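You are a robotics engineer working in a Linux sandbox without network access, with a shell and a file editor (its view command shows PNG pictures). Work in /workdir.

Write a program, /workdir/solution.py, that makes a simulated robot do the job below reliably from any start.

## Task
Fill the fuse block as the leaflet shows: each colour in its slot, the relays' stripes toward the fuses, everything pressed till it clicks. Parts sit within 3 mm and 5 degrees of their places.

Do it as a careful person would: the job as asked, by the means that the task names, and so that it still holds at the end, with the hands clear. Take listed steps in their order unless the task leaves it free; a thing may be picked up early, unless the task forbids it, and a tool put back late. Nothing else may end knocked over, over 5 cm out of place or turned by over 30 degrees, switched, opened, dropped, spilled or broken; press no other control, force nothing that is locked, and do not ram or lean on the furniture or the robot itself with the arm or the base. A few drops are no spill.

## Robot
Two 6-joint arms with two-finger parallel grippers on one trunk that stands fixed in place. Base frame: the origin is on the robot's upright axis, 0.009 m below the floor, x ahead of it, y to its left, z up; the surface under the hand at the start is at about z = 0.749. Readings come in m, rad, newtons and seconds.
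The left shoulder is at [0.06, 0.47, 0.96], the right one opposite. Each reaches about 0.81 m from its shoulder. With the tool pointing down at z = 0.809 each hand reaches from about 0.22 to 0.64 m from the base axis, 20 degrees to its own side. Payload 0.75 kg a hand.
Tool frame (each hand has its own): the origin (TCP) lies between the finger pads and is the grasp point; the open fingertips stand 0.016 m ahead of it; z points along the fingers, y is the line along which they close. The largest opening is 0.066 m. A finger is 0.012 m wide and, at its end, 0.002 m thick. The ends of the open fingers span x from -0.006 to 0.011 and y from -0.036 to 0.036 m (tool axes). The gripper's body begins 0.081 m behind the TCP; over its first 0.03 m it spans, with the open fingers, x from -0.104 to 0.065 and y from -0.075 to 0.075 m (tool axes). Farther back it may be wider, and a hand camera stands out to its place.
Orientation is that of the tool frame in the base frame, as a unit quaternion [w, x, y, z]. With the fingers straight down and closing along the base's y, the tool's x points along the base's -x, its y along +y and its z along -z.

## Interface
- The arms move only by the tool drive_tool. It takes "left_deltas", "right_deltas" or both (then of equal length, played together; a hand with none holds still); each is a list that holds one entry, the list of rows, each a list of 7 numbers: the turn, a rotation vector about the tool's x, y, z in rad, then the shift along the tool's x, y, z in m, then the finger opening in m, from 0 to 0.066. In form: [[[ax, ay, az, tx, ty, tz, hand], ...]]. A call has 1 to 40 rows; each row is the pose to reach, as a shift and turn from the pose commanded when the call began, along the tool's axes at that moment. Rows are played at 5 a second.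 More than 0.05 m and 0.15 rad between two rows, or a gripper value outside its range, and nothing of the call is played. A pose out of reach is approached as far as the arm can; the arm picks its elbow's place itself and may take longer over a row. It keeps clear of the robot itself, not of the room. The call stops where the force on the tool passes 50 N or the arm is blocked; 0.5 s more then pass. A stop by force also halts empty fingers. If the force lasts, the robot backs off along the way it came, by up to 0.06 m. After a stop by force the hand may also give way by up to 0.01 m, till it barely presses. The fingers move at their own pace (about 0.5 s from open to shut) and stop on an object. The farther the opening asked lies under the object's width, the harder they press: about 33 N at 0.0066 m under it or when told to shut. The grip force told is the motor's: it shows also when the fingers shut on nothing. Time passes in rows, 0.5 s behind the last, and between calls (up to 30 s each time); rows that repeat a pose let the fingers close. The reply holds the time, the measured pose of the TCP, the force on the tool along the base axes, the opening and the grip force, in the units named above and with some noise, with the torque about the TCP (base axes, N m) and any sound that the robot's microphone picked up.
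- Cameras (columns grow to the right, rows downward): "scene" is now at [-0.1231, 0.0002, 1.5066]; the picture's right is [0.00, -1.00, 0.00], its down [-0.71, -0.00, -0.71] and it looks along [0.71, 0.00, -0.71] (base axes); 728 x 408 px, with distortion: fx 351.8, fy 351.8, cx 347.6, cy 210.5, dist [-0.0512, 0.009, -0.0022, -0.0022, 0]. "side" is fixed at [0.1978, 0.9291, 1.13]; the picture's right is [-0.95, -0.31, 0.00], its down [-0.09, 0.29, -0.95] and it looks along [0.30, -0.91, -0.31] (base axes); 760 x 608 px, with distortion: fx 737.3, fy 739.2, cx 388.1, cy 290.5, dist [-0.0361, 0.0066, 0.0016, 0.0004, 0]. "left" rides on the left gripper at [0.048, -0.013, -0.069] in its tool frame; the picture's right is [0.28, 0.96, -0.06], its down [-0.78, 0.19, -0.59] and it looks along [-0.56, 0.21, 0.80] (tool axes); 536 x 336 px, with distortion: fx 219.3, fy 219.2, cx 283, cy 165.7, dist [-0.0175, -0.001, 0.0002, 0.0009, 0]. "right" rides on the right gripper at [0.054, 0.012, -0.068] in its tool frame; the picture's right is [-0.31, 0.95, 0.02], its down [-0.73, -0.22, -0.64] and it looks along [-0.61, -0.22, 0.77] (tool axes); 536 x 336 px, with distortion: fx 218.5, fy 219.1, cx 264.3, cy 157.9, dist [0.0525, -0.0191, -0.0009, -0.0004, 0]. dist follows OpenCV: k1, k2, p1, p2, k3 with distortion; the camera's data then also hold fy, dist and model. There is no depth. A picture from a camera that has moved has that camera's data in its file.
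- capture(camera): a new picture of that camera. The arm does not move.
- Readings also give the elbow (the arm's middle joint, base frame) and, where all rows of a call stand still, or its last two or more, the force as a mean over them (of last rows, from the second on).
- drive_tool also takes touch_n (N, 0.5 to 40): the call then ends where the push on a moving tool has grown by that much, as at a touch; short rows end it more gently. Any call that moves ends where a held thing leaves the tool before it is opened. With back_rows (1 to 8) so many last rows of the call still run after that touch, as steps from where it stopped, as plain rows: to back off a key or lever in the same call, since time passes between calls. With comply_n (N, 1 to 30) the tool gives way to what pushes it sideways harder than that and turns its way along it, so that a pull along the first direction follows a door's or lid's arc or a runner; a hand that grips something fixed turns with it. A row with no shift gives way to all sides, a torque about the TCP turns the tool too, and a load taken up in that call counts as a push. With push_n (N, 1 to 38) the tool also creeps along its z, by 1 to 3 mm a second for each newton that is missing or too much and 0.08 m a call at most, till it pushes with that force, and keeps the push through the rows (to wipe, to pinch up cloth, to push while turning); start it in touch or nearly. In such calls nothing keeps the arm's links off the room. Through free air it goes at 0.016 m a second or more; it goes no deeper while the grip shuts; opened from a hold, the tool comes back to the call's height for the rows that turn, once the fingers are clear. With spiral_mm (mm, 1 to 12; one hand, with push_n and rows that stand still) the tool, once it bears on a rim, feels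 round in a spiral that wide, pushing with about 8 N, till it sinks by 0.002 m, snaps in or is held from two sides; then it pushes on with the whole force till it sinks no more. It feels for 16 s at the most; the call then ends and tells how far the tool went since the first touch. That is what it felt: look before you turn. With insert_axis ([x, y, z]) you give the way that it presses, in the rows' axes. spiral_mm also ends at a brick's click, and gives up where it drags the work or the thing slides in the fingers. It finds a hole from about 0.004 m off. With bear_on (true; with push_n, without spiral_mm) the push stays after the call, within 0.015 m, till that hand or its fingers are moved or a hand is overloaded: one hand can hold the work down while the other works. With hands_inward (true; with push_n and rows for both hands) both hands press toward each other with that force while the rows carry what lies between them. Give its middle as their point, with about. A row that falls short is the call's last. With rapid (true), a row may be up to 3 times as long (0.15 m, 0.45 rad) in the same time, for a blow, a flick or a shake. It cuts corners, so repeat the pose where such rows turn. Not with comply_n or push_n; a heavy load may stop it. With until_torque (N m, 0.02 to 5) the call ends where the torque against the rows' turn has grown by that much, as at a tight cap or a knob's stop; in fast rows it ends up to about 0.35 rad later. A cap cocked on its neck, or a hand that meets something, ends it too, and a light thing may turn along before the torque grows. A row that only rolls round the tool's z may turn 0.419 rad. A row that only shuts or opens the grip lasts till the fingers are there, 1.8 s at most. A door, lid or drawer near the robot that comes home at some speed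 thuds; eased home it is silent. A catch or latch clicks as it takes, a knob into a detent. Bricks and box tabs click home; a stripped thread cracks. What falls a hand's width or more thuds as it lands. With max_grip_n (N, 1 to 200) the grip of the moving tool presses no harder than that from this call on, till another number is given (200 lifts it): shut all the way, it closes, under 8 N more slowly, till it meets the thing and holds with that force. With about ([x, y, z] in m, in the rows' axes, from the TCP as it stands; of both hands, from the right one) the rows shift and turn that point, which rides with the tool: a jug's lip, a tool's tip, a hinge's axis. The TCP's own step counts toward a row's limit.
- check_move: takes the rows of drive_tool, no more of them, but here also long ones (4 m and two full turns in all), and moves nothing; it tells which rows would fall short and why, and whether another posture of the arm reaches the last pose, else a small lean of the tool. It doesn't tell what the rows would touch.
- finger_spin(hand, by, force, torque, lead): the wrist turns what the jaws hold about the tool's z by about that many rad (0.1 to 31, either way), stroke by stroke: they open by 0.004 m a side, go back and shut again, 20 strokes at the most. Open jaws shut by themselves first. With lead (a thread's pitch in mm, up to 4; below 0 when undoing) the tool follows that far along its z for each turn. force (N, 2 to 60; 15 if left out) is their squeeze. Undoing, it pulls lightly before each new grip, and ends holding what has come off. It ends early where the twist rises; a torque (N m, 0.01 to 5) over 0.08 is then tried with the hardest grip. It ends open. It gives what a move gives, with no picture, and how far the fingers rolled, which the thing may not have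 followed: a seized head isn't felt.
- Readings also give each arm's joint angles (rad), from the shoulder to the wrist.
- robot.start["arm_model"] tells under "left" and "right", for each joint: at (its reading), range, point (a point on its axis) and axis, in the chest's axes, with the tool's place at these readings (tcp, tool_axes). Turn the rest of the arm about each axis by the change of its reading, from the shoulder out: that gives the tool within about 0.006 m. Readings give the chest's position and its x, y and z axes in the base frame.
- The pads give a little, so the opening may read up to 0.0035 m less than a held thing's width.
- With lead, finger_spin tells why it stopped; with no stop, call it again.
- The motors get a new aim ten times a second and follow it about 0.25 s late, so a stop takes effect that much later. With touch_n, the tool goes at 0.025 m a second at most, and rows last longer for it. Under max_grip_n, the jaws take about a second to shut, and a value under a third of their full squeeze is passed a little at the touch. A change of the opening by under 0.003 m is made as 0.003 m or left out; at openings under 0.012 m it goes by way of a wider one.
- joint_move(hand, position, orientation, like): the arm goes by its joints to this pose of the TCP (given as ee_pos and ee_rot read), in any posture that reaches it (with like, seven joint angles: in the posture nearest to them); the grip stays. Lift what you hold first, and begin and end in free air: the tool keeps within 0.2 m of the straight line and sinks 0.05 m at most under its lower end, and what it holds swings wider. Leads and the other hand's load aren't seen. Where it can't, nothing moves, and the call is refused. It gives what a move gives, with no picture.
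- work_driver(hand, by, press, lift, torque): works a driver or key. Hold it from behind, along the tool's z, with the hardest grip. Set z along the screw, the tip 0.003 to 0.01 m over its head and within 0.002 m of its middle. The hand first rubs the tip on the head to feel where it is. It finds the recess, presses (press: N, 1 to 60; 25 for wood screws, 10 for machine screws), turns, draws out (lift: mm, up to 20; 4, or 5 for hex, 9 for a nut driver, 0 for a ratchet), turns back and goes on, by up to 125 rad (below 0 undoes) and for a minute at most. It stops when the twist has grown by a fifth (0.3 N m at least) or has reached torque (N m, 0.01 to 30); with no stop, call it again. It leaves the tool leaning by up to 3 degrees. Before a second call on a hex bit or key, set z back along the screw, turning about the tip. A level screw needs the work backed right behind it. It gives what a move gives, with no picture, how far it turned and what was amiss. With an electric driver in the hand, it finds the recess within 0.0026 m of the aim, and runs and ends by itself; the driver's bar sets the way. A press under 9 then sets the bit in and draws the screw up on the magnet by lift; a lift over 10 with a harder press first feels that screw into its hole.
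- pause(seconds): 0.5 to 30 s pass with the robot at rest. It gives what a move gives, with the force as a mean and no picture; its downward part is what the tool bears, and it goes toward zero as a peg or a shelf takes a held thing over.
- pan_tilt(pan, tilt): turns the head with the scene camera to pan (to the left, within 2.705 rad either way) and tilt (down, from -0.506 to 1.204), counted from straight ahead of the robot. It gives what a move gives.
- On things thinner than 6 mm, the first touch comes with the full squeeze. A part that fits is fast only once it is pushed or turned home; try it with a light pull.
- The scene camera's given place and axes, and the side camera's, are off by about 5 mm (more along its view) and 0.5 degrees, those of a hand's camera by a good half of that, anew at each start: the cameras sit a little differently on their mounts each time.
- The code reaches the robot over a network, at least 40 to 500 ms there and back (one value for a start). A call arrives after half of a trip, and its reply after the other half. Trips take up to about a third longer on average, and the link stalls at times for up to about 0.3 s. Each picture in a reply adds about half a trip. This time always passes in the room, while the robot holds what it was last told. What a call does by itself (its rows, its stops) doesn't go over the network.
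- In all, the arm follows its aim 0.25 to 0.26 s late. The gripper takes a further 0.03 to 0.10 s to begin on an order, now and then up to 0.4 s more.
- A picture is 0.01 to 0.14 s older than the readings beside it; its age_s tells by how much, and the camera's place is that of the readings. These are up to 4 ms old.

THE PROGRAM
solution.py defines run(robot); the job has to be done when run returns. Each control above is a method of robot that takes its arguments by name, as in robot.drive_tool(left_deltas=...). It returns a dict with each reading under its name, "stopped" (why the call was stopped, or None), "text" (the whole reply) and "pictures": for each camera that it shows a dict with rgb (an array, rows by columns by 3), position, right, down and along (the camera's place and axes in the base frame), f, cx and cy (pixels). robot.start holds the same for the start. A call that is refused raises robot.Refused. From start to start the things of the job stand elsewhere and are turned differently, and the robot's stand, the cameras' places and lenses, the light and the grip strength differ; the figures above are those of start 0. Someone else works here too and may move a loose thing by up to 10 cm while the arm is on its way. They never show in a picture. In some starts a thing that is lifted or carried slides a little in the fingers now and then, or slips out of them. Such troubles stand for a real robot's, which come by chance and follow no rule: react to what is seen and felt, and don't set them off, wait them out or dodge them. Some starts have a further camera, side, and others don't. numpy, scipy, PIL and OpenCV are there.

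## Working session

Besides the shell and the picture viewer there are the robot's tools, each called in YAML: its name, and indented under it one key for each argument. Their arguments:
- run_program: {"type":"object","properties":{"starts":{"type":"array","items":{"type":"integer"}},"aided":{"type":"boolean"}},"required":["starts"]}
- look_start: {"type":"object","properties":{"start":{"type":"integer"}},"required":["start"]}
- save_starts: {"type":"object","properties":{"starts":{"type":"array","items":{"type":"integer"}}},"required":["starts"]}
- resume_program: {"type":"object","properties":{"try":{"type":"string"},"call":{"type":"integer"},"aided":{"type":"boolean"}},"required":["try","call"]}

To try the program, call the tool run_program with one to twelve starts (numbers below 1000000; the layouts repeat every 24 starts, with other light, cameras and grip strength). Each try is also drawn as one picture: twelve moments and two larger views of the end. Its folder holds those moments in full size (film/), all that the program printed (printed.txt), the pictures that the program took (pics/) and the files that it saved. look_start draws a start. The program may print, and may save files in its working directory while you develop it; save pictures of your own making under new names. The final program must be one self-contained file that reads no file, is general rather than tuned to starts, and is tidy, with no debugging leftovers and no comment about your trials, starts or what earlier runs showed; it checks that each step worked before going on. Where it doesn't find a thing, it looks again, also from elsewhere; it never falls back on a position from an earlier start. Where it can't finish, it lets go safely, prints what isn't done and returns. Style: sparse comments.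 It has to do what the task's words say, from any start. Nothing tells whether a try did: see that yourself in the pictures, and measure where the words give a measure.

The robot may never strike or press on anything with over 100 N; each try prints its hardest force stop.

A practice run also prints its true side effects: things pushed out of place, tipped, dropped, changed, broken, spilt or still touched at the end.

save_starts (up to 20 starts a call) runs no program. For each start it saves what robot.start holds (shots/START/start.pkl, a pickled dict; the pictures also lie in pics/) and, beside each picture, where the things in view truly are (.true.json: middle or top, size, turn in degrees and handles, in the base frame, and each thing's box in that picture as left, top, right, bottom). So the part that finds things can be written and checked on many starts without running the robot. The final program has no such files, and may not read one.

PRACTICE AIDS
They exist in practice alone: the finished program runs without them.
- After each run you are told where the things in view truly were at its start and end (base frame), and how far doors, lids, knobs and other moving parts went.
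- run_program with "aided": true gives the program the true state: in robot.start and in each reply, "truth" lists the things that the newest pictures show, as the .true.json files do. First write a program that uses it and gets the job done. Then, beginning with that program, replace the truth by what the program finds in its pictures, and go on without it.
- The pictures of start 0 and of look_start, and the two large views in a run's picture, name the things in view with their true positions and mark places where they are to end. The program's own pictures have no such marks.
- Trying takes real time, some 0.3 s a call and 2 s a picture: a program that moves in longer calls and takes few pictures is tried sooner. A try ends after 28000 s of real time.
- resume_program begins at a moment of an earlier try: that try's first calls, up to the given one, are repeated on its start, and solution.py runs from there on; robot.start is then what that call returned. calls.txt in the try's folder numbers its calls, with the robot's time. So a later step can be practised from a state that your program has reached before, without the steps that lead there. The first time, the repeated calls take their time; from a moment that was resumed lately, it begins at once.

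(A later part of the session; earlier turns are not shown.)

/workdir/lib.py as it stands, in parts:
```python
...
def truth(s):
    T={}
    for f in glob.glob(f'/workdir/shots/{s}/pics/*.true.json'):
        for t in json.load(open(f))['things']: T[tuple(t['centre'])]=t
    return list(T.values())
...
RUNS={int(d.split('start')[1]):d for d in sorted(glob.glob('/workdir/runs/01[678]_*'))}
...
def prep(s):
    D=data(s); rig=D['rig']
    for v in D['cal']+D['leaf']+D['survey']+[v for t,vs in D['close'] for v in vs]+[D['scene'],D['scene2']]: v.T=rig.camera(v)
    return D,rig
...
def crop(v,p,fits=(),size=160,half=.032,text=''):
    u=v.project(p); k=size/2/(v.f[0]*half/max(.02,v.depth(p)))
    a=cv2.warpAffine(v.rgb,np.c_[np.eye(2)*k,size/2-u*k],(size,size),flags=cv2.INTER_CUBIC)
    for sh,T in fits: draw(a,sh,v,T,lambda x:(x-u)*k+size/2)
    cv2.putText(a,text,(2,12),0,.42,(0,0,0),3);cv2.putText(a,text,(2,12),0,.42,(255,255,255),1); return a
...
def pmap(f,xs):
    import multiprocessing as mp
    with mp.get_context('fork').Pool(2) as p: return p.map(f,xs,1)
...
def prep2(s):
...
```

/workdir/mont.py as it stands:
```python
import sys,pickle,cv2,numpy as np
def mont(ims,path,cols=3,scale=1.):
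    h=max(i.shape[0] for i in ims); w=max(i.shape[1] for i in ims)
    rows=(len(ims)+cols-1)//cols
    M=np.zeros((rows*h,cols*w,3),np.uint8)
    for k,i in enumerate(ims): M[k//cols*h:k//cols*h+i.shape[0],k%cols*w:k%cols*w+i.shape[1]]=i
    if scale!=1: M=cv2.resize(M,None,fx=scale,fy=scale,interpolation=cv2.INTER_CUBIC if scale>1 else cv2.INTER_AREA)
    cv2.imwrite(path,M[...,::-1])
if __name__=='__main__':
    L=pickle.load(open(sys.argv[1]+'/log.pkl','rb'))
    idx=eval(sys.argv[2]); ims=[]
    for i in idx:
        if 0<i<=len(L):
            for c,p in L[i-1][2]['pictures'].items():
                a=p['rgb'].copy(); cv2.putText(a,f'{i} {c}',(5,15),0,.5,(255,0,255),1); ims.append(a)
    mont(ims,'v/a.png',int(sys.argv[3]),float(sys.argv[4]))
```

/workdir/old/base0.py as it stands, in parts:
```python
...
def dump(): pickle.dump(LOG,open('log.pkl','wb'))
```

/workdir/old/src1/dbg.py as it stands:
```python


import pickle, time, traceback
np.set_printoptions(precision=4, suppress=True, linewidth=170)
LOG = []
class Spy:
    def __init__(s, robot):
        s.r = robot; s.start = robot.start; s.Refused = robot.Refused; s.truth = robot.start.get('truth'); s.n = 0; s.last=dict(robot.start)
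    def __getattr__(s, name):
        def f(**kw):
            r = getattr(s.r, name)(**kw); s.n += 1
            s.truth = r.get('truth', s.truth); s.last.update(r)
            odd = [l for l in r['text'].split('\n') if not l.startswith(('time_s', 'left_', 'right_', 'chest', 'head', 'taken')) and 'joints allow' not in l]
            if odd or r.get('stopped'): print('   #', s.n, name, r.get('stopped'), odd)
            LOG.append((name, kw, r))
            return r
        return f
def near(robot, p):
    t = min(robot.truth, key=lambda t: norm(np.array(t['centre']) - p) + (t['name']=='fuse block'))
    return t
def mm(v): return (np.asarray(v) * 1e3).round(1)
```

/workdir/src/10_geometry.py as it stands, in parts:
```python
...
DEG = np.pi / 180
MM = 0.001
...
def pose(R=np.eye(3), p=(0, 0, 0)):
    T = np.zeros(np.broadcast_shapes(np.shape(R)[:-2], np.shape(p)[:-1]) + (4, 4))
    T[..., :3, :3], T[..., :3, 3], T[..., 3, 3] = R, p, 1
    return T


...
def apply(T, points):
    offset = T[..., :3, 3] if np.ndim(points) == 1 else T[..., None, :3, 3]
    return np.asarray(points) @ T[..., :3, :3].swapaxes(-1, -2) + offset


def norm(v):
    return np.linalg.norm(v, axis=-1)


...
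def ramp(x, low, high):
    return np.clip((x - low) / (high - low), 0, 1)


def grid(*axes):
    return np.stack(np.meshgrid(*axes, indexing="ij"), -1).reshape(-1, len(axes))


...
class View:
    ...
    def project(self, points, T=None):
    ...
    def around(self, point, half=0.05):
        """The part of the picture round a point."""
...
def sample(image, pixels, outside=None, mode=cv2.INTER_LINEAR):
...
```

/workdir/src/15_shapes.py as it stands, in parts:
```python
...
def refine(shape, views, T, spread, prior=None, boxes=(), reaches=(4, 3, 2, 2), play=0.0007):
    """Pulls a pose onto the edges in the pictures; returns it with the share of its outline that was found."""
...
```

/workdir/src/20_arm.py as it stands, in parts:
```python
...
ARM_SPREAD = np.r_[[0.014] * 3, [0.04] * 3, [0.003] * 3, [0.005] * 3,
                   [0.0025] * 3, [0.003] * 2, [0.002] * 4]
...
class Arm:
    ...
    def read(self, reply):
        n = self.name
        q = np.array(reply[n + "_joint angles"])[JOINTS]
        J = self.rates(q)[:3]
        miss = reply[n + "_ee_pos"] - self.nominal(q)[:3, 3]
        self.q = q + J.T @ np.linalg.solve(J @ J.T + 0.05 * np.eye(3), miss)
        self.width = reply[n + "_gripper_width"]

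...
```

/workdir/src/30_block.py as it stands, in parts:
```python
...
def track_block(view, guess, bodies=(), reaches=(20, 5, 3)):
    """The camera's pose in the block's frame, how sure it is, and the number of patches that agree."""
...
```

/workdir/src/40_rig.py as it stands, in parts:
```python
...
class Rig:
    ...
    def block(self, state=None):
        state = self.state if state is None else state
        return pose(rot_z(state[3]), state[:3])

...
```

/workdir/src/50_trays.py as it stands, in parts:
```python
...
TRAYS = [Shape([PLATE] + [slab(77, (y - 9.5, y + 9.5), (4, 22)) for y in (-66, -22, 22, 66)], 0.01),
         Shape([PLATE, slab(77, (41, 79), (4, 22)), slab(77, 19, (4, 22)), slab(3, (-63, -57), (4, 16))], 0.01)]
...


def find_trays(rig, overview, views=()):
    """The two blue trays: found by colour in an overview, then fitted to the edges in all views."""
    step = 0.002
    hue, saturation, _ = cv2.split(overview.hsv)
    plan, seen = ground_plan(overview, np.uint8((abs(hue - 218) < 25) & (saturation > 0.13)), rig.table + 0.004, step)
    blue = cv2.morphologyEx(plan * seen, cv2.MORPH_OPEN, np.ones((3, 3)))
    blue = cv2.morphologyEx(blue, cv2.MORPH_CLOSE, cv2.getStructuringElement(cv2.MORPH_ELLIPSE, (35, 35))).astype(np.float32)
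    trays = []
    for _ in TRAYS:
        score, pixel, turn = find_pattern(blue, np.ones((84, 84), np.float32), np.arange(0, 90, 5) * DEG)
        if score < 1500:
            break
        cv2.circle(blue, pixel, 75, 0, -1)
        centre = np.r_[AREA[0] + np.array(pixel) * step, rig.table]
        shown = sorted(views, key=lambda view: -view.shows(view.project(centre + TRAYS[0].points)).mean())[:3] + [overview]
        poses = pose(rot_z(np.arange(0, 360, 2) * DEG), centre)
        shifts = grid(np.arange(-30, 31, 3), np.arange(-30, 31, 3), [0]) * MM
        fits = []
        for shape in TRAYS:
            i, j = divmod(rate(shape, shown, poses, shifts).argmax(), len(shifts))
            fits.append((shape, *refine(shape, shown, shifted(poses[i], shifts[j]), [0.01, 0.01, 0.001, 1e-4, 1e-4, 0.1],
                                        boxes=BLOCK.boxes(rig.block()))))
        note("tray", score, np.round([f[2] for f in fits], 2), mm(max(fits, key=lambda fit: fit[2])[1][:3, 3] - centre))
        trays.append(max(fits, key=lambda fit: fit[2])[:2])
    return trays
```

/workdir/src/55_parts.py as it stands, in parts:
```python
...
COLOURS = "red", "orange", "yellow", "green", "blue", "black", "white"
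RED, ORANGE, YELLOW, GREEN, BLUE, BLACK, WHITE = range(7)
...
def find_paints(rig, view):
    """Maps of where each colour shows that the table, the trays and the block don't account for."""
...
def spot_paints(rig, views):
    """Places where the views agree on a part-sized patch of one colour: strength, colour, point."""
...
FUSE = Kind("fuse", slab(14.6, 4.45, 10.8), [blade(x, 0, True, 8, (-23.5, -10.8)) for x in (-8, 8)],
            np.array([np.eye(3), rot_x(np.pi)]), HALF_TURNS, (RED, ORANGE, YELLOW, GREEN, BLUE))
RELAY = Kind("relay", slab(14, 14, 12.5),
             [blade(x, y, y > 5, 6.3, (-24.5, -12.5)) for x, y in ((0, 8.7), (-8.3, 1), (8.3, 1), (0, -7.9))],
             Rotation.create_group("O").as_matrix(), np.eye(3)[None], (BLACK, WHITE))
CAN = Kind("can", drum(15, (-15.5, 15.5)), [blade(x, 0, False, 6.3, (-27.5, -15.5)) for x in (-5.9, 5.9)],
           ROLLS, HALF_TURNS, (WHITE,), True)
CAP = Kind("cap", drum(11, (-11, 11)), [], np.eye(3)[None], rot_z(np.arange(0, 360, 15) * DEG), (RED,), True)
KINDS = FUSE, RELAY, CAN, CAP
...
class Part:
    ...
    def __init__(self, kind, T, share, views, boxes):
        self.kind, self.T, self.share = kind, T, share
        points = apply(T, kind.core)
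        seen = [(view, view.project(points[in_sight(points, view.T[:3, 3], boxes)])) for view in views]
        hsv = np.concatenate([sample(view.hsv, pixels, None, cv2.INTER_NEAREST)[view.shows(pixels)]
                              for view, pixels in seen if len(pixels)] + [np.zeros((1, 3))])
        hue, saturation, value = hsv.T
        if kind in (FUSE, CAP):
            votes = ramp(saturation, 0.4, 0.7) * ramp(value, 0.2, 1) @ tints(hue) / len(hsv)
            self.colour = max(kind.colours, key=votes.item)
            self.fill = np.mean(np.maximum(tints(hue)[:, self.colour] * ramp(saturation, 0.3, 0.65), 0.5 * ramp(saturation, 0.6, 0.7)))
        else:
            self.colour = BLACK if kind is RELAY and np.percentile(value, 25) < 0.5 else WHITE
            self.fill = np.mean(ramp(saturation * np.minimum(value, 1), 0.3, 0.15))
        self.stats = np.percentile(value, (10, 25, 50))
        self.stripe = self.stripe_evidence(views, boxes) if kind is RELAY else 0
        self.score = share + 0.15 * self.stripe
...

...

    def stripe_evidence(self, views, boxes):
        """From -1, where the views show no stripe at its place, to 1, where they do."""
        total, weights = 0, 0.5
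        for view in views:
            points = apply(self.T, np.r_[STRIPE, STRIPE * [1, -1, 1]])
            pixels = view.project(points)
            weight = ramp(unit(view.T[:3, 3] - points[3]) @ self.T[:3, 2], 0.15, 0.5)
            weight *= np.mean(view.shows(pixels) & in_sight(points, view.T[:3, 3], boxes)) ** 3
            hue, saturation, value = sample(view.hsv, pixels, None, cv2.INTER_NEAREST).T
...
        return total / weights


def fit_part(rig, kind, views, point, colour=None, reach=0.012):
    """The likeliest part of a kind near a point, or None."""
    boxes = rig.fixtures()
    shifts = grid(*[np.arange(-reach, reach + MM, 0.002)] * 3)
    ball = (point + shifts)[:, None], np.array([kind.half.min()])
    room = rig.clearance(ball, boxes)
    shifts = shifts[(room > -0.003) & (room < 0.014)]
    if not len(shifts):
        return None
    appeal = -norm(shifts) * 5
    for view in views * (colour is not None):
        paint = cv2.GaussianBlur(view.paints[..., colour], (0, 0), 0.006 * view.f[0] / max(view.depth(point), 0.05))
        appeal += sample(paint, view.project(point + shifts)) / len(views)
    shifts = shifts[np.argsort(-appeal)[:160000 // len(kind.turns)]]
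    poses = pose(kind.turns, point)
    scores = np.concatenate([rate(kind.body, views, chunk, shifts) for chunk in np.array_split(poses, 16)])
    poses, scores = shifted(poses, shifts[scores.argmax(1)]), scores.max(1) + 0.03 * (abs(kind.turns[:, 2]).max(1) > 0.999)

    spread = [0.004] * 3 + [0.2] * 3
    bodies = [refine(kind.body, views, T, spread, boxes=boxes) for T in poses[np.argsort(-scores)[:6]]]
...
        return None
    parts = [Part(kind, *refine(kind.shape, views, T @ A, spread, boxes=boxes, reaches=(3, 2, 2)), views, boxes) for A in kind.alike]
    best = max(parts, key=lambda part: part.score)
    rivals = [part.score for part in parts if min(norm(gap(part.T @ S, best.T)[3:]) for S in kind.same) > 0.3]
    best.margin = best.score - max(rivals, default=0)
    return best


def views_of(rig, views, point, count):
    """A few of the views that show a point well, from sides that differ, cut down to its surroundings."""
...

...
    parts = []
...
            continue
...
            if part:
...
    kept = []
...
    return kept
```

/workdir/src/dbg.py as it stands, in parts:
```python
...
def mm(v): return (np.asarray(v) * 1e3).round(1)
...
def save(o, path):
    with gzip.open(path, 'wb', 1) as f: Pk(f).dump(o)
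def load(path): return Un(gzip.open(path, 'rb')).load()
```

View /workdir/v/a.png

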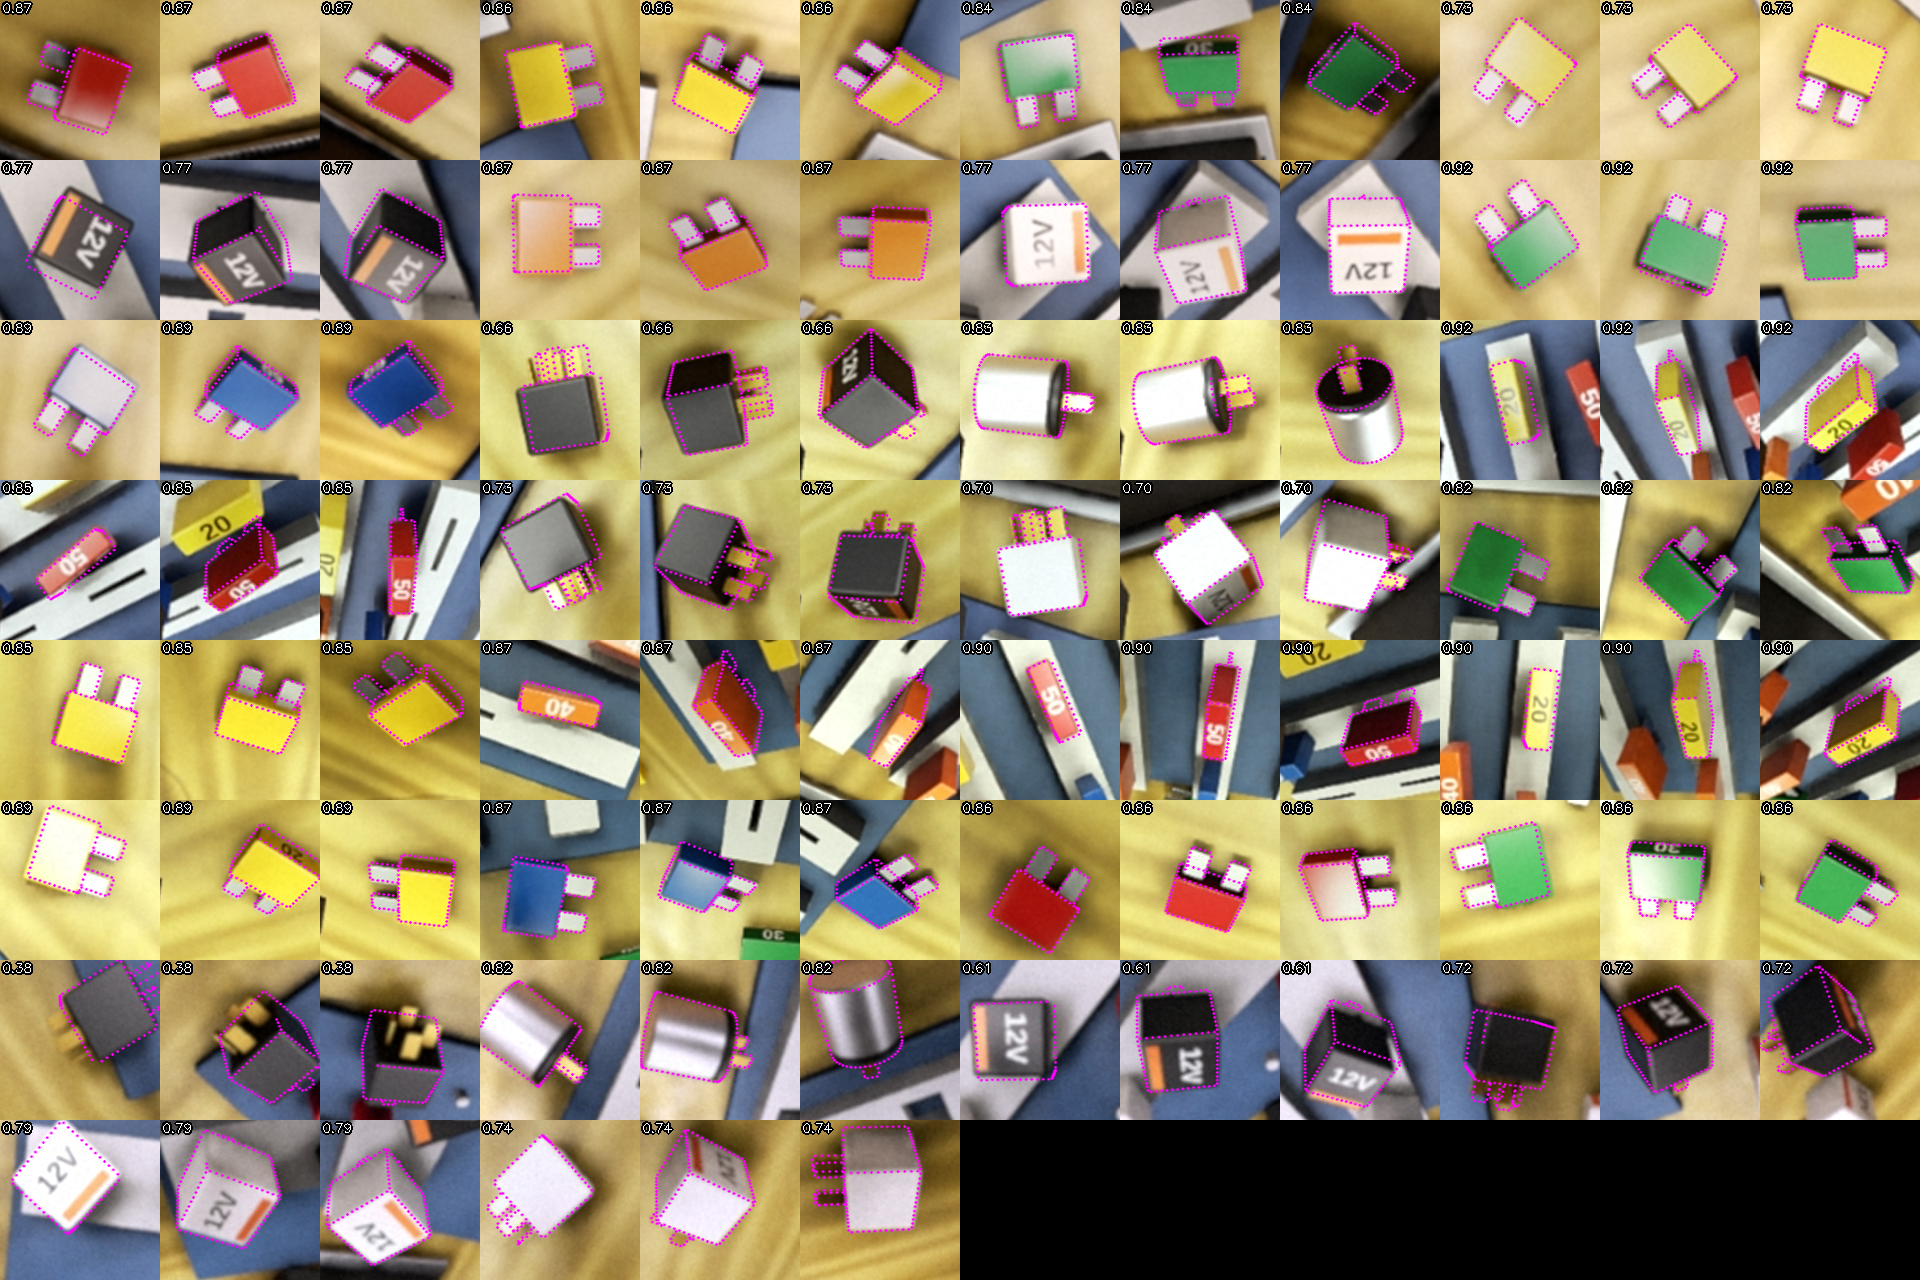

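```bash
cd /workdir && python - <<'E'
p='src/55_parts.py'; s=open(p).read()
s=s.replace('''            orange = np.median((saturation * np.minimum(1, 2.5 * value) * (abs(hue - 28) < 22)).reshape(2, -1), 1)
            total, weights = total + weight * (2 * ramp(orange[0] - orange[1], 0.03, 0.25) - 1), weights + weight
''','''            on, off = (saturation * np.minimum(1, 2.5 * value) * (abs(hue - 25) < 17)).reshape(2, -1)
            total += weight * (2 * ramp(np.percentile(on, 25) - np.percentile(off, 75), 0.02, 0.2) - 1)
            weights += weight
''')
s+='''

def find_parts(rig, views, spots):
    """The parts that the views bear out at these spots, none overlapping a better one."""
    parts = []
    for strength, colour, point in spots:
        if any(part.worth > 0.6 and norm(apply(part.T, part.kind.shape.points) - point).min() < 0.011 for part in parts):
            continue
        shown = views_of(rig, views, point, 4)
        for kind in KINDS * (len(shown) > 1):
            part = fit_part(rig, kind, shown, point, colour if strength else None) if colour in kind.colours else None
            if part:
                part.spot, part.n = (strength, colour), len(shown)
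                parts.append(part)
    kept = []
    for part in sorted(parts, key=lambda part: -part.worth):
        if not any(part.overlaps(other) or other.overlaps(part) for other in kept):
            kept.append(part)
    return kept
'''
s=s.replace('''        self.score = share + 0.15 * self.stripe
''','''        self.score = share + 0.15 * self.stripe
        self.worth = self.score - 0.5 * ramp(self.fill, *((0.3, 0.05) if kind in (FUSE, CAP) else (0.7, 0.3)))

    def overlaps(self, other):
        points = apply(inv(self.T) @ other.T, other.kind.core)
        low, high = self.kind.shape.corners.min(0), self.kind.half
        return ((points > low) & (points < high)).all(1).mean() > 0.15
''')
s=s.replace('''    T = max(bodies, key=lambda fit: fit[1])[0]
''','''    T, share = max(bodies, key=lambda fit: fit[1])
    if share < 0.35:
        return None
''')
open(p,'w').write(s)
p='src/50_trays.py'; s=open(p).read()
s=s.replace('''

def find_trays''','''POCKETS = grid((-55, 0, 55), (0, 60), [35]) * MM


def find_trays''',1)
open(p,'w').write(s)
E
cat > t2.py <<'E'
exec(open('lib.py').read())
KN={'blade fuse':FUSE,'cube relay':RELAY,'flasher can':CAN}
def one(s):
    D,rig=prep2(s); t0=time.time(); vs=D['survey']+[D['scene']]
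    for v in vs: find_paints(rig,v)
    sp=[x for x in spot_paints(rig,vs) if x[0]>.18]+[(0,WHITE,p) for sh,T in rig.trays if sh is TRAYS[1] for p in apply(T,POCKETS)]
    parts=find_parts(rig,vs,sp)
    for P in parts:
        P.ims=[crop(v,P.T[:3,3],[(P.kind.shape,P.T)],128,text=f'{s} {P.kind.name} {COLOURS[P.colour]}' if not i else f'{P.worth:.2f} {P.fill:.2f} {P.margin:.2f}') for i,v in enumerate(views_of(rig,vs,P.T[:3,3],2))]
    save(parts,f'cache/parts{s}.pkl'); print(s,len(sp),len(parts),round(time.time()-t0),end='; ',flush=True)
pmap(one,eval(sys.argv[1]) if sys.argv[1:] else sorted(RUNS))
E
cat > t3.py <<'E'
exec(open('lib.py').read())
KN={'blade fuse':FUSE,'cube relay':RELAY,'flasher can':CAN}
ims=[];G=[]
for s in sorted(RUNS):
    parts=load(f'cache/parts{s}.pkl'); tr=[t for t in truth(s) if t['name'] in KN]
    C=np.array([apply(P.T,[0,0,-.006]) for P in parts]); off=np.median([C[norm(C-t['centre']).argmin()]-t['centre'] for t in tr],0); bad=[]
    for t in tr:
        i=norm(C-off-t['centre']).argmin(); P=parts[i]; e=norm(C[i]-off-t['centre']); dt=abs(np.arccos(P.T[2,2])/DEG-t['tilt'])
        if e>.005 or dt>12 or P.kind is not KN[t['name']] or i>17: bad.append(f"[{t['name'][-5:]} {t['centre'][:2]} t{t['tilt']}: #{i} {P.kind.name} e{e*1e3:.0f} dt{dt:.0f}]")
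        else: G.append(P)
    top=parts[:18]
    print(s,''.join(sorted('ROYGBKW'[P.colour] if P.kind in(FUSE,RELAY) else 'c' if P.kind is CAN else 'p' for P in top)),np.round([P.worth for P in parts[15:21]],2),*bad)
    for P in parts[16:20]: ims+=(P.ims*2)[:2]
for k in KINDS[:3]: print(k.name,np.percentile([P.share for P in G if P.kind is k],(0,5,50)),np.percentile([P.fill for P in G if P.kind is k],(0,5,50)))
print(np.sort([P.stats for P in G if P.kind is RELAY],0).T[:,50:85].round(2))
mont(ims,'v/a.png',16)
E
timeout 575 python t2.py 2>&1 | tail -3
```

```text
0 73 27 34; 1 55 23 34; 3 69 35 37; 2 105 35 44; 4 77 30 34; 5 53 24 28; 6 78 26 27; 7 94 35 41; 8 63 25 29; 9 97 24 31; 11 62 24 24; 12 59 25 28; 13 96 42 39; 14 63 26 36; 15 88 36 39; 16 97 31 37; 17 68 23 32; 18 85 26 30; 19 111 29 32; 20 58 29 29; 22 71 25 28; 21 103 47 47; 23 54 25 32; 34 97 28 33; 
```

```bash
cd /workdir && python t3.py
```

```text
0 BBGGKKOORRWWWYYYcp [0.75 0.65 0.58 0.48 0.43 0.42] [relay [0.377, -0.257] t90: #15 relay e10 dt3] [ fuse [0.709, 0.283] t90: #26 can e7 dt8]
1 BBGGKKKORRRWWYYYcp [0.84 0.82 0.73 0.51 0.5  0.41]
2 BBGKKKOORRWWYYYccp [0.69 0.66 0.59 0.57 0.53 0.51] [ fuse [0.718, 0.255] t90: #20 fuse e2 dt0]
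3 BBGGKKOORRWWWYYYcp [0.77 0.77 0.74 0.68 0.62 0.56] [relay [0.525, 0.319] t0: #18 relay e8 dt6]
4 BBGGKKKOORRWWYYYcp [0.8  0.7  0.47 0.46 0.46 0.45] [relay [0.497, -0.466] t90: #3 relay e7 dt1] [relay [0.472, -0.321] t0: #19 relay e8 dt37] [relay [0.592, -0.385] t90: #1 relay e6 dt0] [r can [0.436, -0.426] t90: #12 can e5 dt0]
5 BBGGKKKOORRWWYYYcp [0.76 0.64 0.51 0.48 0.45 0.41]
6 BBGGKKKOORRWYYYYcp [0.69 0.66 0.59 0.58 0.44 0.42] [relay [0.379, -0.249] t90: #18 relay e3 dt4]
7 BBGGKKOORRWWYYYYcp [0.79 0.62 0.62 0.59 0.52 0.51] [relay [0.724, -0.182] t90: #18 relay e12 dt0] [ fuse [0.54, 0.476] t90: #16 fuse e7 dt21]
8 BBGGKKKORRRWWWYYcp [0.7  0.69 0.63 0.54 0.49 0.44] [relay [0.419, -0.143] t90: #12 relay e2 dt14] [ fuse [0.422, 0.041] t90: #18 can e6 dt27] [ fuse [0.354, 0.144] t90: #15 fuse e7 dt22]
9 BBGGKKKOORRWWWYYYp [0.79 0.73 0.72 0.47 0.44 0.42] [r can [0.447, -0.486] t90: #17 relay e11 dt45]
11 BBGGKKKOORRWWYYYcp [0.8  0.79 0.65 0.6  0.57 0.56] [relay [0.654, -0.316] t90: #14 relay e2 dt12] [ fuse [0.258, 0.296] t90: #17 fuse e5 dt22]
12 BBGGKKOORRWWWYYccp [0.75 0.73 0.72 0.5  0.45 0.41] [ fuse [0.513, -0.261] t0: #16 fuse e25 dt57]
13 BBGGKKKORRRWWYYYcp [0.82 0.79 0.78 0.58 0.57 0.56]
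14 BBGGKKKOORRWWWYYYp [0.79 0.78 0.66 0.65 0.47 0.43] [relay [0.679, -0.412] t90: #15 relay e7 dt0] [relay [0.541, -0.333] t0: #14 relay e6 dt1] [relay [0.537, -0.278] t0: #0 relay e6 dt4] [relay [0.671, -0.332] t90: #16 relay e5 dt1] [relay [0.475, -0.304] t90: #6 relay e6 dt1] [r can [0.404, -0.233] t90: #17 relay e4 dt49]
15 BBGKKKOORRRRWWYYcp [0.71 0.62 0.52 0.5  0.49 0.48] [ fuse [0.463, 0.453] t100: #14 fuse e3 dt13] [ fuse [0.333, 0.439] t90: #21 can e8 dt1] [ fuse [0.696, 0.419] t90: #32 can e11 dt31]
16 BBGGKKKOORRWWYYYcp [0.68 0.58 0.58 0.55 0.55 0.5 ] [relay [0.598, -0.325] t90: #16 relay e7 dt83] [relay [0.448, -0.22] t90: #20 relay e13 dt83] [ fuse [0.617, -0.176] t0: #8 fuse e5 dt1]
17 BBGGKKKORRWWWYYYcp [0.73 0.72 0.53 0.52 0.47 0.43] [relay [0.689, -0.32] t90: #13 relay e6 dt1] [relay [0.397, -0.121] t90: #16 relay e7 dt82] [ fuse [0.356, 0.137] t90: #15 fuse e15 dt26] [ fuse [0.684, 0.38] t90: #20 can e11 dt22]
18 BBGGKKKOORRWWWWYYp [0.76 0.75 0.66 0.63 0.55 0.49] [r can [0.709, -0.184] t90: #16 relay e19 dt66] [ fuse [0.557, 0.378] t90: #18 fuse e6 dt26]
19 BBGGKKKORRWWWYYYcp [0.63 0.55 0.54 0.49 0.45 0.45] [ fuse [0.439, -0.141] t53: #16 fuse e3 dt41] [ fuse [0.598, 0.52] t90: #24 fuse e9 dt2]
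20 BBGKKKOORRWWWYYYcp [0.79 0.79 0.74 0.69 0.5  0.48] [relay [0.683, -0.275] t90: #15 relay e12 dt0] [ fuse [0.324, 0.373] t90: #13 fuse e4 dt13] [ fuse [0.408, -0.006] t90: #18 fuse e14 dt25]
21 BBGGKKKOORRWWYYYcp [0.74 0.73 0.69 0.68 0.59 0.55] [ fuse [0.508, 0.508] t90: #39 can e6 dt35] [ fuse [0.547, 0.433] t98: #45 fuse e19 dt85]
22 BBGGKKKOORRWWYYYcp [0.73 0.69 0.64 0.53 0.47 0.43] [relay [0.554, -0.258] t0: #21 relay e19 dt78] [ fuse [0.553, 0.405] t90: #15 fuse e8 dt22] [ fuse [0.399, 0.425] t90: #12 fuse e7 dt2]
23 BBGGKKKOORRWWWYYYp [0.76 0.73 0.68 0.56 0.53 0.42] [r can [0.447, -0.279] t90: #16 relay e6 dt64] [ fuse [0.515, 0.436] t90: #17 fuse e16 dt9]
34 BBGGKKKOORRWWYYYcp [0.76 0.76 0.65 0.54 0.48 0.42]
fuse [0.6477 0.7794 0.8743] [0.0962 0.292  0.5882]
relay [0.6553 0.6994 0.7935] [0.7453 0.7955 0.9018]
can [0.6906 0.7305 0.79  ] [0.6186 0.6938 0.823 ]
[[0.26 0.26 0.27 0.27 0.27 0.27 0.27 0.28 0.28 0.57 0.7  0.77 0.85 0.86 0.88 0.89 0.9  0.91 0.92 0.96 0.99 0.99 1.   1.   1.   1.04 1.07 1.09 1.12 1.13 1.15 1.16 1.17
  1.17 1.18]
 [0.42 0.44 0.45 0.46 0.47 0.48 0.48 0.54 0.57 1.03 1.08 1.14 1.16 1.16 1.18 1.19 1.2  1.22 1.23 1.26 1.28 1.31 1.31 1.33 1.33 1.38 1.38 1.39 1.39 1.41 1.44 1.46 1.46
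  1.49 1.49]
 [0.63 0.64 0.64 0.66 0.68 0.7  0.71 0.91 0.99 1.34 1.34 1.37 1.42 1.42 1.47 1.47 1.48 1.48 1.49 1.51 1.53 1.53 1.59 1.59 1.59 1.59 1.64 1.65 1.67 1.7  1.71 1.73 1.76
  1.8  1.83]]
```

View /workdir/v/a.png

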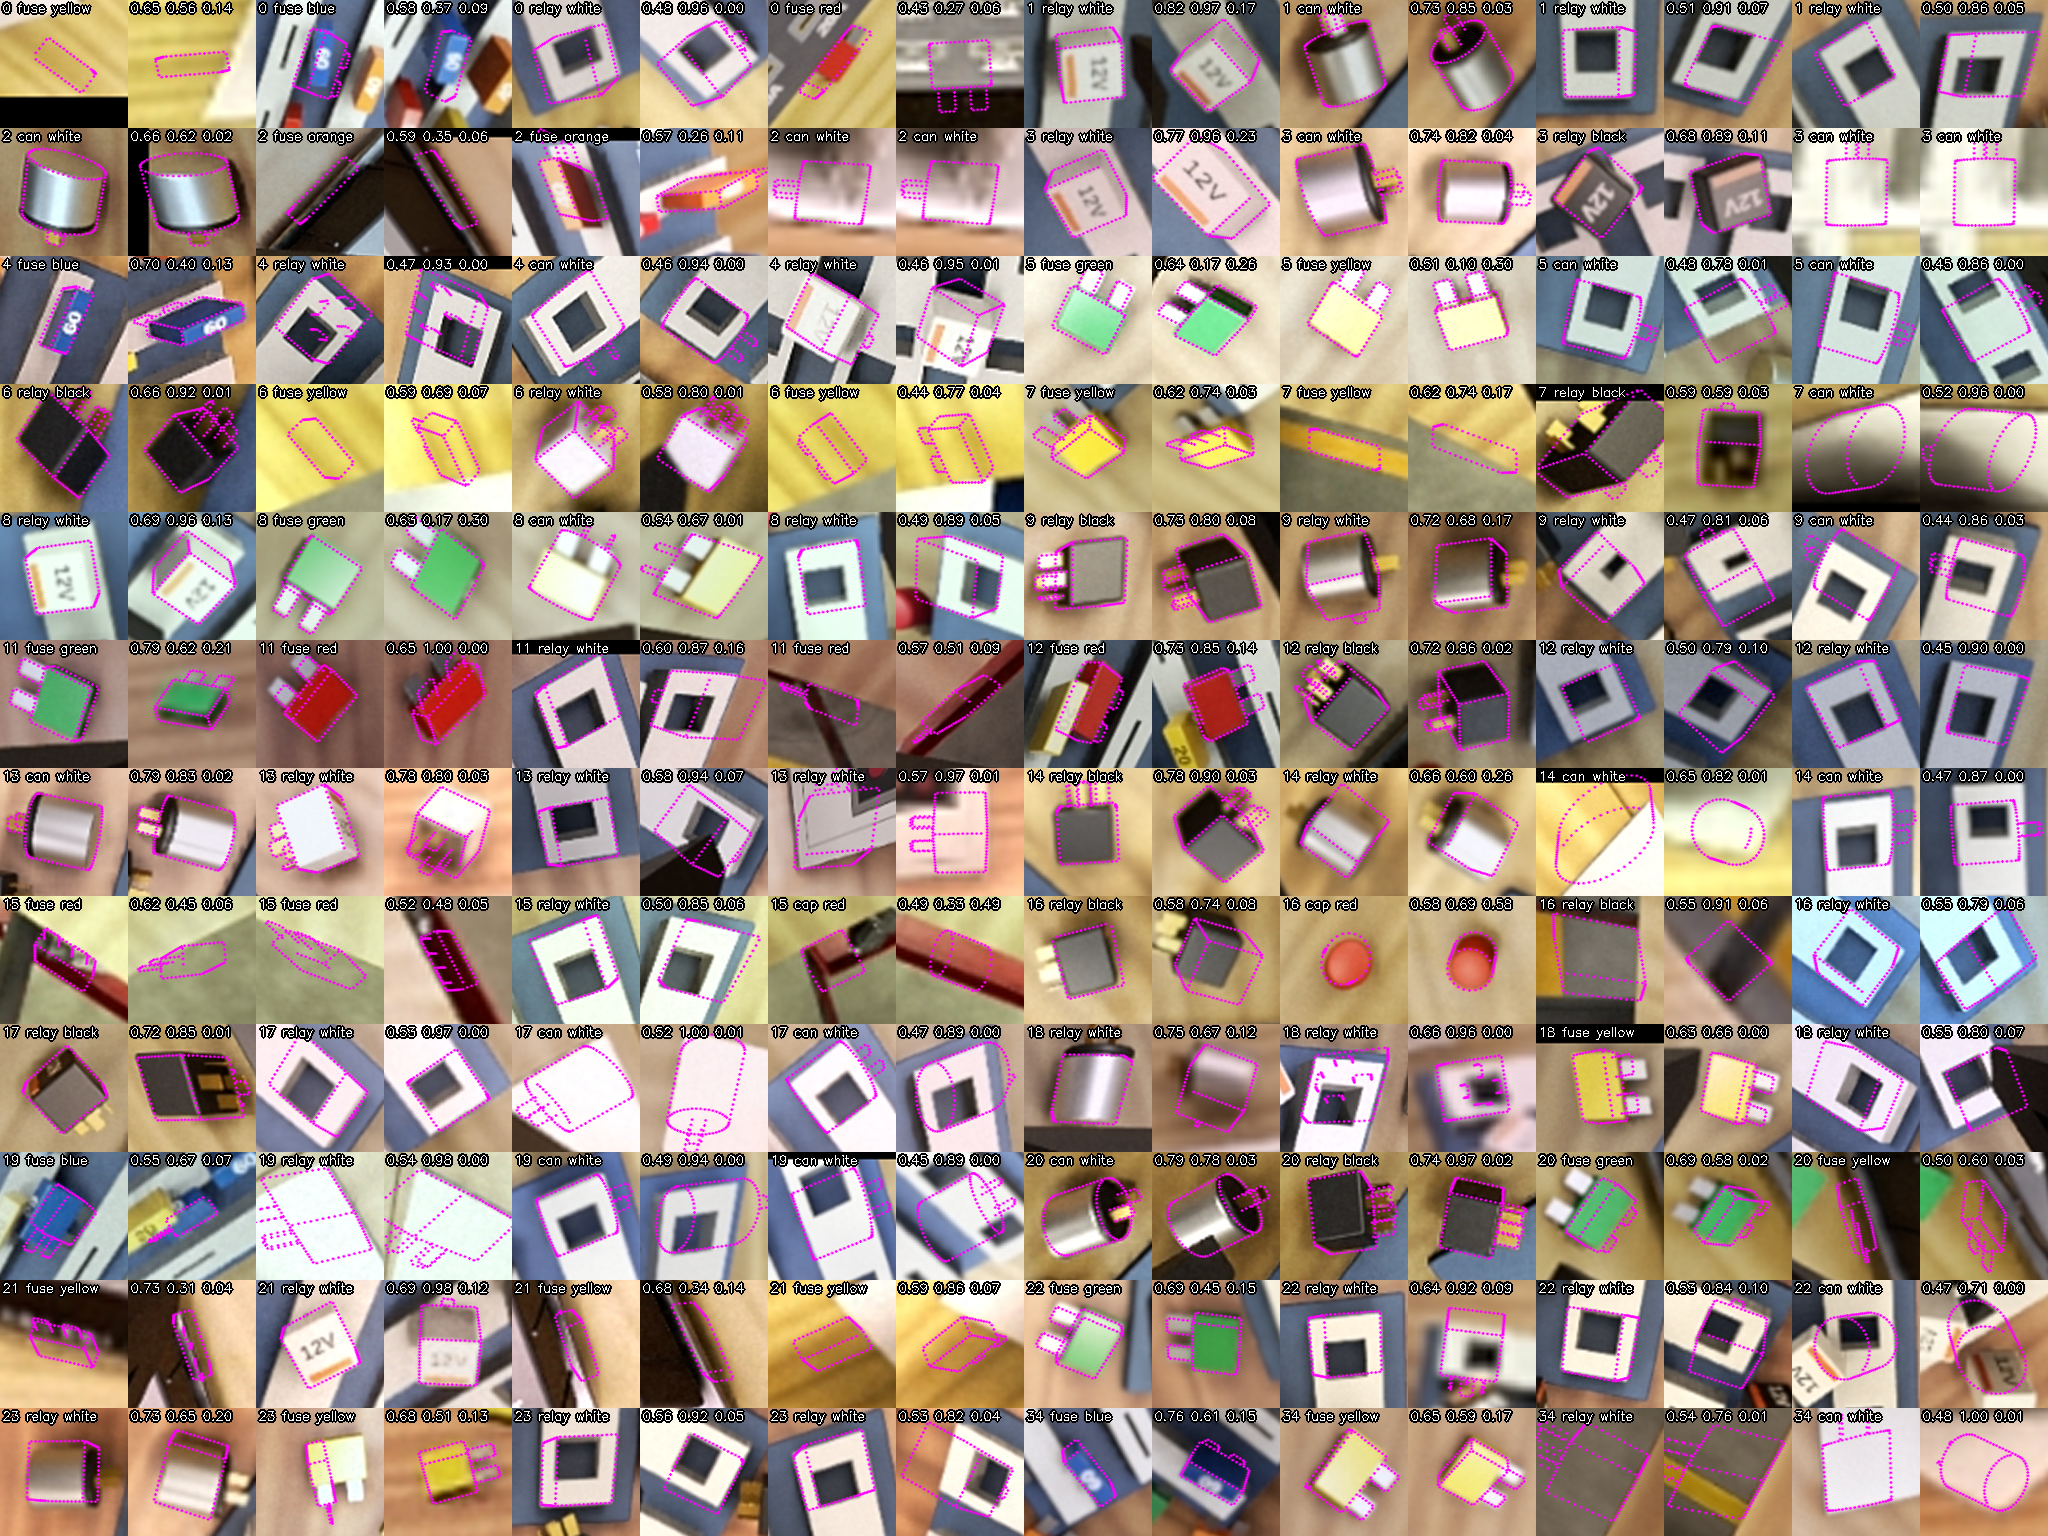

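```bash
cd /workdir && for s in 14 16; do grep calib runs/018_start$s/notes.txt | cut -d' ' -f4- | tr '\n' ';'; echo; done
cat > t4.py <<'E'
exec(open('lib.py').read())
KN={'blade fuse':FUSE,'cube relay':RELAY,'flasher can':CAN}
def one(s):
    D,rig=prep2(s); out=[]; parts=load(f'cache/parts{s}.pkl'); tr=[t for t in truth(s) if t['name'] in KN]
    C=np.array([apply(P.T,[0,0,-.006]) for P in parts]); off=np.median([C[norm(C-t['centre']).argmin()]-t['centre'] for t in tr],0)
    rig.trays=[]; rig.state[2]-=.005
    for n,(t,vs) in enumerate(D['close']):
        if t['name'] not in KN: continue
        p=np.array(t['centre'])+off; k=KN[t['name']]
        for v in vs: find_paints(rig,v)
        vs=[v.around(p) for v in vs]
        c=np.argmax(sum(sample(v.paints,v.project(p+k.core*.5)).mean(0) for v in vs)[:5]) if k is FUSE else None
        P=fit_part(rig,k,vs,p,c)
        if P and P.share>.68:
            us=[v.project(refine(k.shape,[v],P.T,[.002]*3+[.003]*3,play=1e-5)[0][:3,3]) for v in vs]
            out.append((n,P.T,us,apply(P.T,[0,0,-.006])-t['centre'],vs[0].arm.name))
    for a in ('left','right'):
        E=np.array([o[3] for o in out if o[4]==a]); print(s,a,len(E),mm(np.median(E,0)),mm(1.48*np.median(abs(E-np.median(E,0)),0)),end=' | ')
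    b=[t for t in truth(s) if t['name']=='fuse block'][0]; print(mm(rig.state[:3]+[0,0,.005]-b['centre']-[0,0,.0175]))
    pickle.dump(out,open(f'cache/close{s}.pkl','wb'))
pmap(one,sorted(RUNS))
E
python t4.py
```

```text
left 29 2.1;left 28 4.9;left 31 2.0;left 29 1.9;left 28 3.2;left 28 2.4;right 27 7.5;right 29 3.4;right 28 3.4;right 29 3.1;right 26 2.4;right 24 1.6;
left 18 2.9;left 28 2.2;left 29 1.9;left 29 0.5;left 24 2.9;left 26 3.0;right 22 10.4;right 34 3.4;right 31 21.3;right 32 12.9;right 27 11.3;right 30 17.4;
0 left 6 [ 2.7 -0.  -1.9] [0.7 1.3 1.1] | 0 right 3 [ 0.9 -0.5 -1.4] [0.2 0.2 0.5] | [-0.1  0.1 -1.8]
1 left 7 [ 0.5 -0.7 -1. ] [1.1 1.3 0.4] | 1 right 4 [-3.  -0.4 -3.1] [1.2 1.1 1.4] | [-2.8  0.4 -1.6]
2 left 6 [-0.   1.1 -2.4] [0.3 0.7 0.2] | 2 right 4 [ 0.4  1.  -1.9] [0.8 0.5 0.9] | [  0.5 -28.5  -1.7]
3 left 7 [-6.8  4.  -2.1] [1.5 1.5 0.3] | 3 right 3 [-2.9  3.  -1.3] [2.2 0.2 1.3] | [-5.5  4.5 -1.5]
4 left 6 [-3.2  3.9 -2.7] [1.6 1.3 0.3] | 4 right 5 [ 2.6  5.7 -3.5] [1.4 1.2 1. ] | [-1.9  5.5 -2.3]
5 left 7 [-6.6  4.6 -2.9] [2.3 2.1 0.7] | 5 right 4 [-2.1  4.9 -3.1] [0.9 0.5 0.5] | [-5.4  4.1 -1.8]
6 left 6 [ 6.5  6.1 -4.6] [0.8 1.7 0.7] | 6 right 3 [ 9.4  4.  -4.2] [0.9 0.5 1.1] | [ 8.3  4.4 -4.2]
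7 left 7 [ 4.4 -0.4 -2.6] [0.5 1.8 0.7] | 7 right 3 [ 4.3 -0.7 -1.9] [0.7 0.8 1.8] | [ 3.  -0.6 -1.1]
8 left 7 [-0.3 -0.3 -2.7] [1.1 1.1 1.3] | 8 right 4 [-0.7  0.1 -2.5] [1.8 1.  1.1] | [-1.5 -0.5 -1.3]
9 left 6 [-0.   1.2 -2.9] [1.  0.5 0.5] | 9 right 4 [ 2.6  1.  -2.1] [1.2 0.9 1.2] | [ 0.   3.6 -1.7]
11 left 7 [ 1.8 -1.6 -1.4] [0.5 1.5 0.4] | 11 right 3 [ 3.9 -0.8 -2.4] [0.5 0.9 0.2] | [ 2.9 -0.5 -1.2]
12 left 9 [ 2.8 -2.1 -2.3] [2.  1.  0.7] | 12 right 3 [ 0.2 -3.9 -2.1] [1.6 1.4 0.6] | [-0.1 -2.6 -1.3]
13 left 5 [ 3.9 -1.8 -3.3] [0.7 1.1 0.7] | 13 right 6 [ 1.6 -2.5 -5.2] [0.9 1.2 3.4] | [  4.9 -48.7  -3.3]
14 left 7 [ 4.3 -5.5 -2.5] [0.7 1.5 1.1] | 14 right 4 [-3.  -3.5 -2.5] [1.  1.9 1.5] | [-0.9 -4.8 -1.9]
15 left 7 [ 6.8 -5.  -2.3] [0.6 2.1 0.5] | 15 right 3 [ 2.8 -4.7 -2.9] [1.4 0.4 2.2] | [ 2.7 -5.9 -2.5]
16 left 7 [-7.9  2.  -4.9] [1.1 1.7 0.6] | 16 right 3 [-10.4   2.3  -4.9] [0.2 1.9 0.8] | [-8.7  1.9 -4.2]
17 left 7 [ 1.4  2.5 -0.5] [1.  0.2 1.2] | 17 right 4 [ 5.8  3.9 -1.5] [1.7 0.5 0.4] | [ 2.1  3.  -0.3]
18 left 7 [-2.   0.  -2.4] [0.6 0.3 0.6] | 18 right 3 [-1.1  0.3 -2.6] [0.3 1.6 2.4] | [-2.8 -0.5 -2.1]
19 left 7 [-3.1  3.4 -2. ] [1.  1.3 0.4] | 19 right 3 [ 3.   6.3 -1.5] [0.7 3.4 0.1] | [-1.2  4.4 -0.8]
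20 left 6 [-0.6 -0.  -1.4] [0.7 0.6 0.9] | 20 right 4 [ 0.   0.4 -1.9] [0.4 1.3 0.4] | [-1.8  0.8 -1.4]
21 left 7 [-0.6  1.5 -2.1] [1.  1.  0.2] | 21 right 4 [ 1.9  1.9 -2.4] [1.3 1.1 1.4] | [-0.8  3.4 -1.8]
22 left 6 [-1.7  1.8 -1.9] [0.9 0.9 0.5] | 22 right 4 [ 0.5  2.2 -3.4] [1.4 0.9 0.1] | [-2.3  2.5 -1.6]
23 left 7 [-8.1  2.  -4.4] [0.9 0.4 0.8] | 23 right 3 [-6.6  3.3 -1.8] [0.6 0.5 1.1] | [-7.5  2.5 -2.5]
34 left 7 [-6.3  0.  -2.5] [1.2 0.9 0.1] | 34 right 3 [-1.1  0.9 -3.3] [0.1 1.4 0.7] | [-4.5  0.8 -2.7]
```

```bash
cd /workdir && cut -d' ' -f3-7 runs/017_start13/notes.txt | cut -d'[' -f1| tr '\n' ';'; echo;  cut -d' ' -f3-7 runs/018_start16/notes.txt | cut -d'[' -f1| tr '\n' ';'; echo
cat > t5.py <<'E'
exec(open('lib.py').read())
ims=[]
for s in (13,16):
    D,rig=prep(s); print(s,rig.state[:10]); 
    for a in rig.arms: print((a.error/ARM_SPREAD).round(1))
    for v in D['cal'][::2]+[D['scene']]:
        r=[track_block(v,inv(rig.block()@pose(p=[d,0,0]))@v.T) for d in (-.045,0,.045)]
        print([x[2] for x in r],mm((v.T@inv(max(r,key=lambda x:x[2])[0]))[:3,3]))
E
python t5.py
```

```text
leaflet 0.8850389048797784;calibrate left 22 5.0;calibrate left 28 1.5;calibrate left 28 1.0;calibrate left 30 1.5;calibrate left 25 4.5;calibrate left 29 5.2;survey 0.58 0.17 12 0.9;survey 0.44 0.17 14 2.4;survey 0.32 0.08 4 0.4;survey 0.3 0.28 0 0.4;survey 0.32 0.46 0 0.4;survey 0.45 0.33 0 0.4;survey 0.48 0.47 0 0.4;survey 0.57 0.33 0 0.4;survey 0.66 0.46 0 0.4;survey 0.69 0.3 11 8.1;calibrate right 23 9.5;calibrate right 20 6.2;calibrate right 20 2.4;calibrate right 19 7.1;calibrate right 20 1.0;calibrate right 12 4.4;survey 0.58 0.17 0 4.4;survey 0.44 0.17 0 4.4;survey 0.32 0.08 0 4.4;survey 0.3 0.28 0 4.4;survey 0.32 0.46 0 4.4;survey 0.45 0.33 0 4.4;survey 0.48 0.47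 0 4.4;survey 0.57 0.33 0 4.4;survey 0.66 0.46 0 4.4;survey 0.69 0.3 0 4.4;
leaflet 0.8853477091807082;calibrate left 18 2.9;calibrate left 28 2.2;calibrate left 29 1.9;calibrate left 29 0.5;calibrate left 24 2.9;calibrate left 26 3.0;survey 0.58 0.17 22 6.8;survey 0.44 0.17 26 3.1;survey 0.32 0.08 10 1.8;survey 0.3 0.28 4 2.4;survey 0.32 0.46 6 6.3;survey 0.45 0.33 15 4.4;survey 0.48 0.47 11 1.7;survey 0.57 0.33 26 5.9;survey 0.66 0.46 3 2.5;none 0.69 0.3;calibrate right 22 10.4;calibrate right 34 3.4;calibrate right 31 21.3;calibrate right 32 12.9;calibrate right 27 11.3;calibrate right 30 17.4;survey 0.58 0.17 0 17.4;survey 0.44 0.17 3 9.8;survey 0.32 0.08 0 9.8;survey 0.3 0.28 0 9.8;survey 0.32 0.46 0 9.8;survey 0.45 0.33 0 9.8;survey 0.48 0.47 0 9.8;survey 0.57 0.33 6 14.5;survey 0.66 0.46 0 14.5;survey 0.69 0.3 0 14.5;
13 [ 0.5469  0.0153  0.7902 -1.4881  0.0046 -0.0017  0.0117 -0.0097  0.0084  0.0051]
[-0.4  0.2  0.1  1.  -0.5 -0.1 -0.4  0.2  0.4  0.4 -0.5 -0.3 -0.   0.1 -0.1  0.7 -1.1  0.9  0.6 -0.3  0.5]
[ 1.8  0.3  0.8 -2.1 -0.7 -0.8 -0.1  0.3 -2.6 -0.  -0.  -0.1 -0.3  0.5  0.2 -1.2 -1.4 -0.8 -0.1  0.2  0.3]
[22, 15, 10] [542.9  59.6 790.4]
[28, 23, 16] [543.   60.2 790.1]
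[25, 17, 13] [543.1  59.8 789.9]
[23, 19, 16] [542.9  59.9 789.9]
[27, 20, 15] [543.3  60.4 790.3]
[30, 20, 15] [543.4  60.1 790. ]
[29, 28, 23] [543.2  60.  790.2]
16 [ 0.4983  0.0879  0.7923 -1.125   0.0011  0.0023 -0.0014 -0.0078  0.002   0.0031]
[ 1.5  0.2  0.3 -1.4  0.8 -0.  -0.6 -1.1 -0.3  0.1 -0.1 -0.1 -0.5  0.1 -0.5  1.4 -1.4 -0.   0.1  0.5  0.7]
[-1.3  1.4 -1.4  1.   2.  -0.8  0.5 -0.1 -0.8 -0.7  0.3  0.1  0.7 -0.   0.6 -1.2  0.5 -0.6 -0.3  0.   1.1]
[16, 18, 11] [497.4  87.6 791.9]
[21, 29, 22] [497.6  87.9 792.3]
[16, 24, 18] [498.   87.6 792.6]
[15, 22, 21] [497.1  88.4 792.2]
[23, 31, 21] [498.   87.2 793.1]
[20, 27, 19] [497.   87.7 791.6]
[19, 19, 15] [497.6  87.7 792.7]
```

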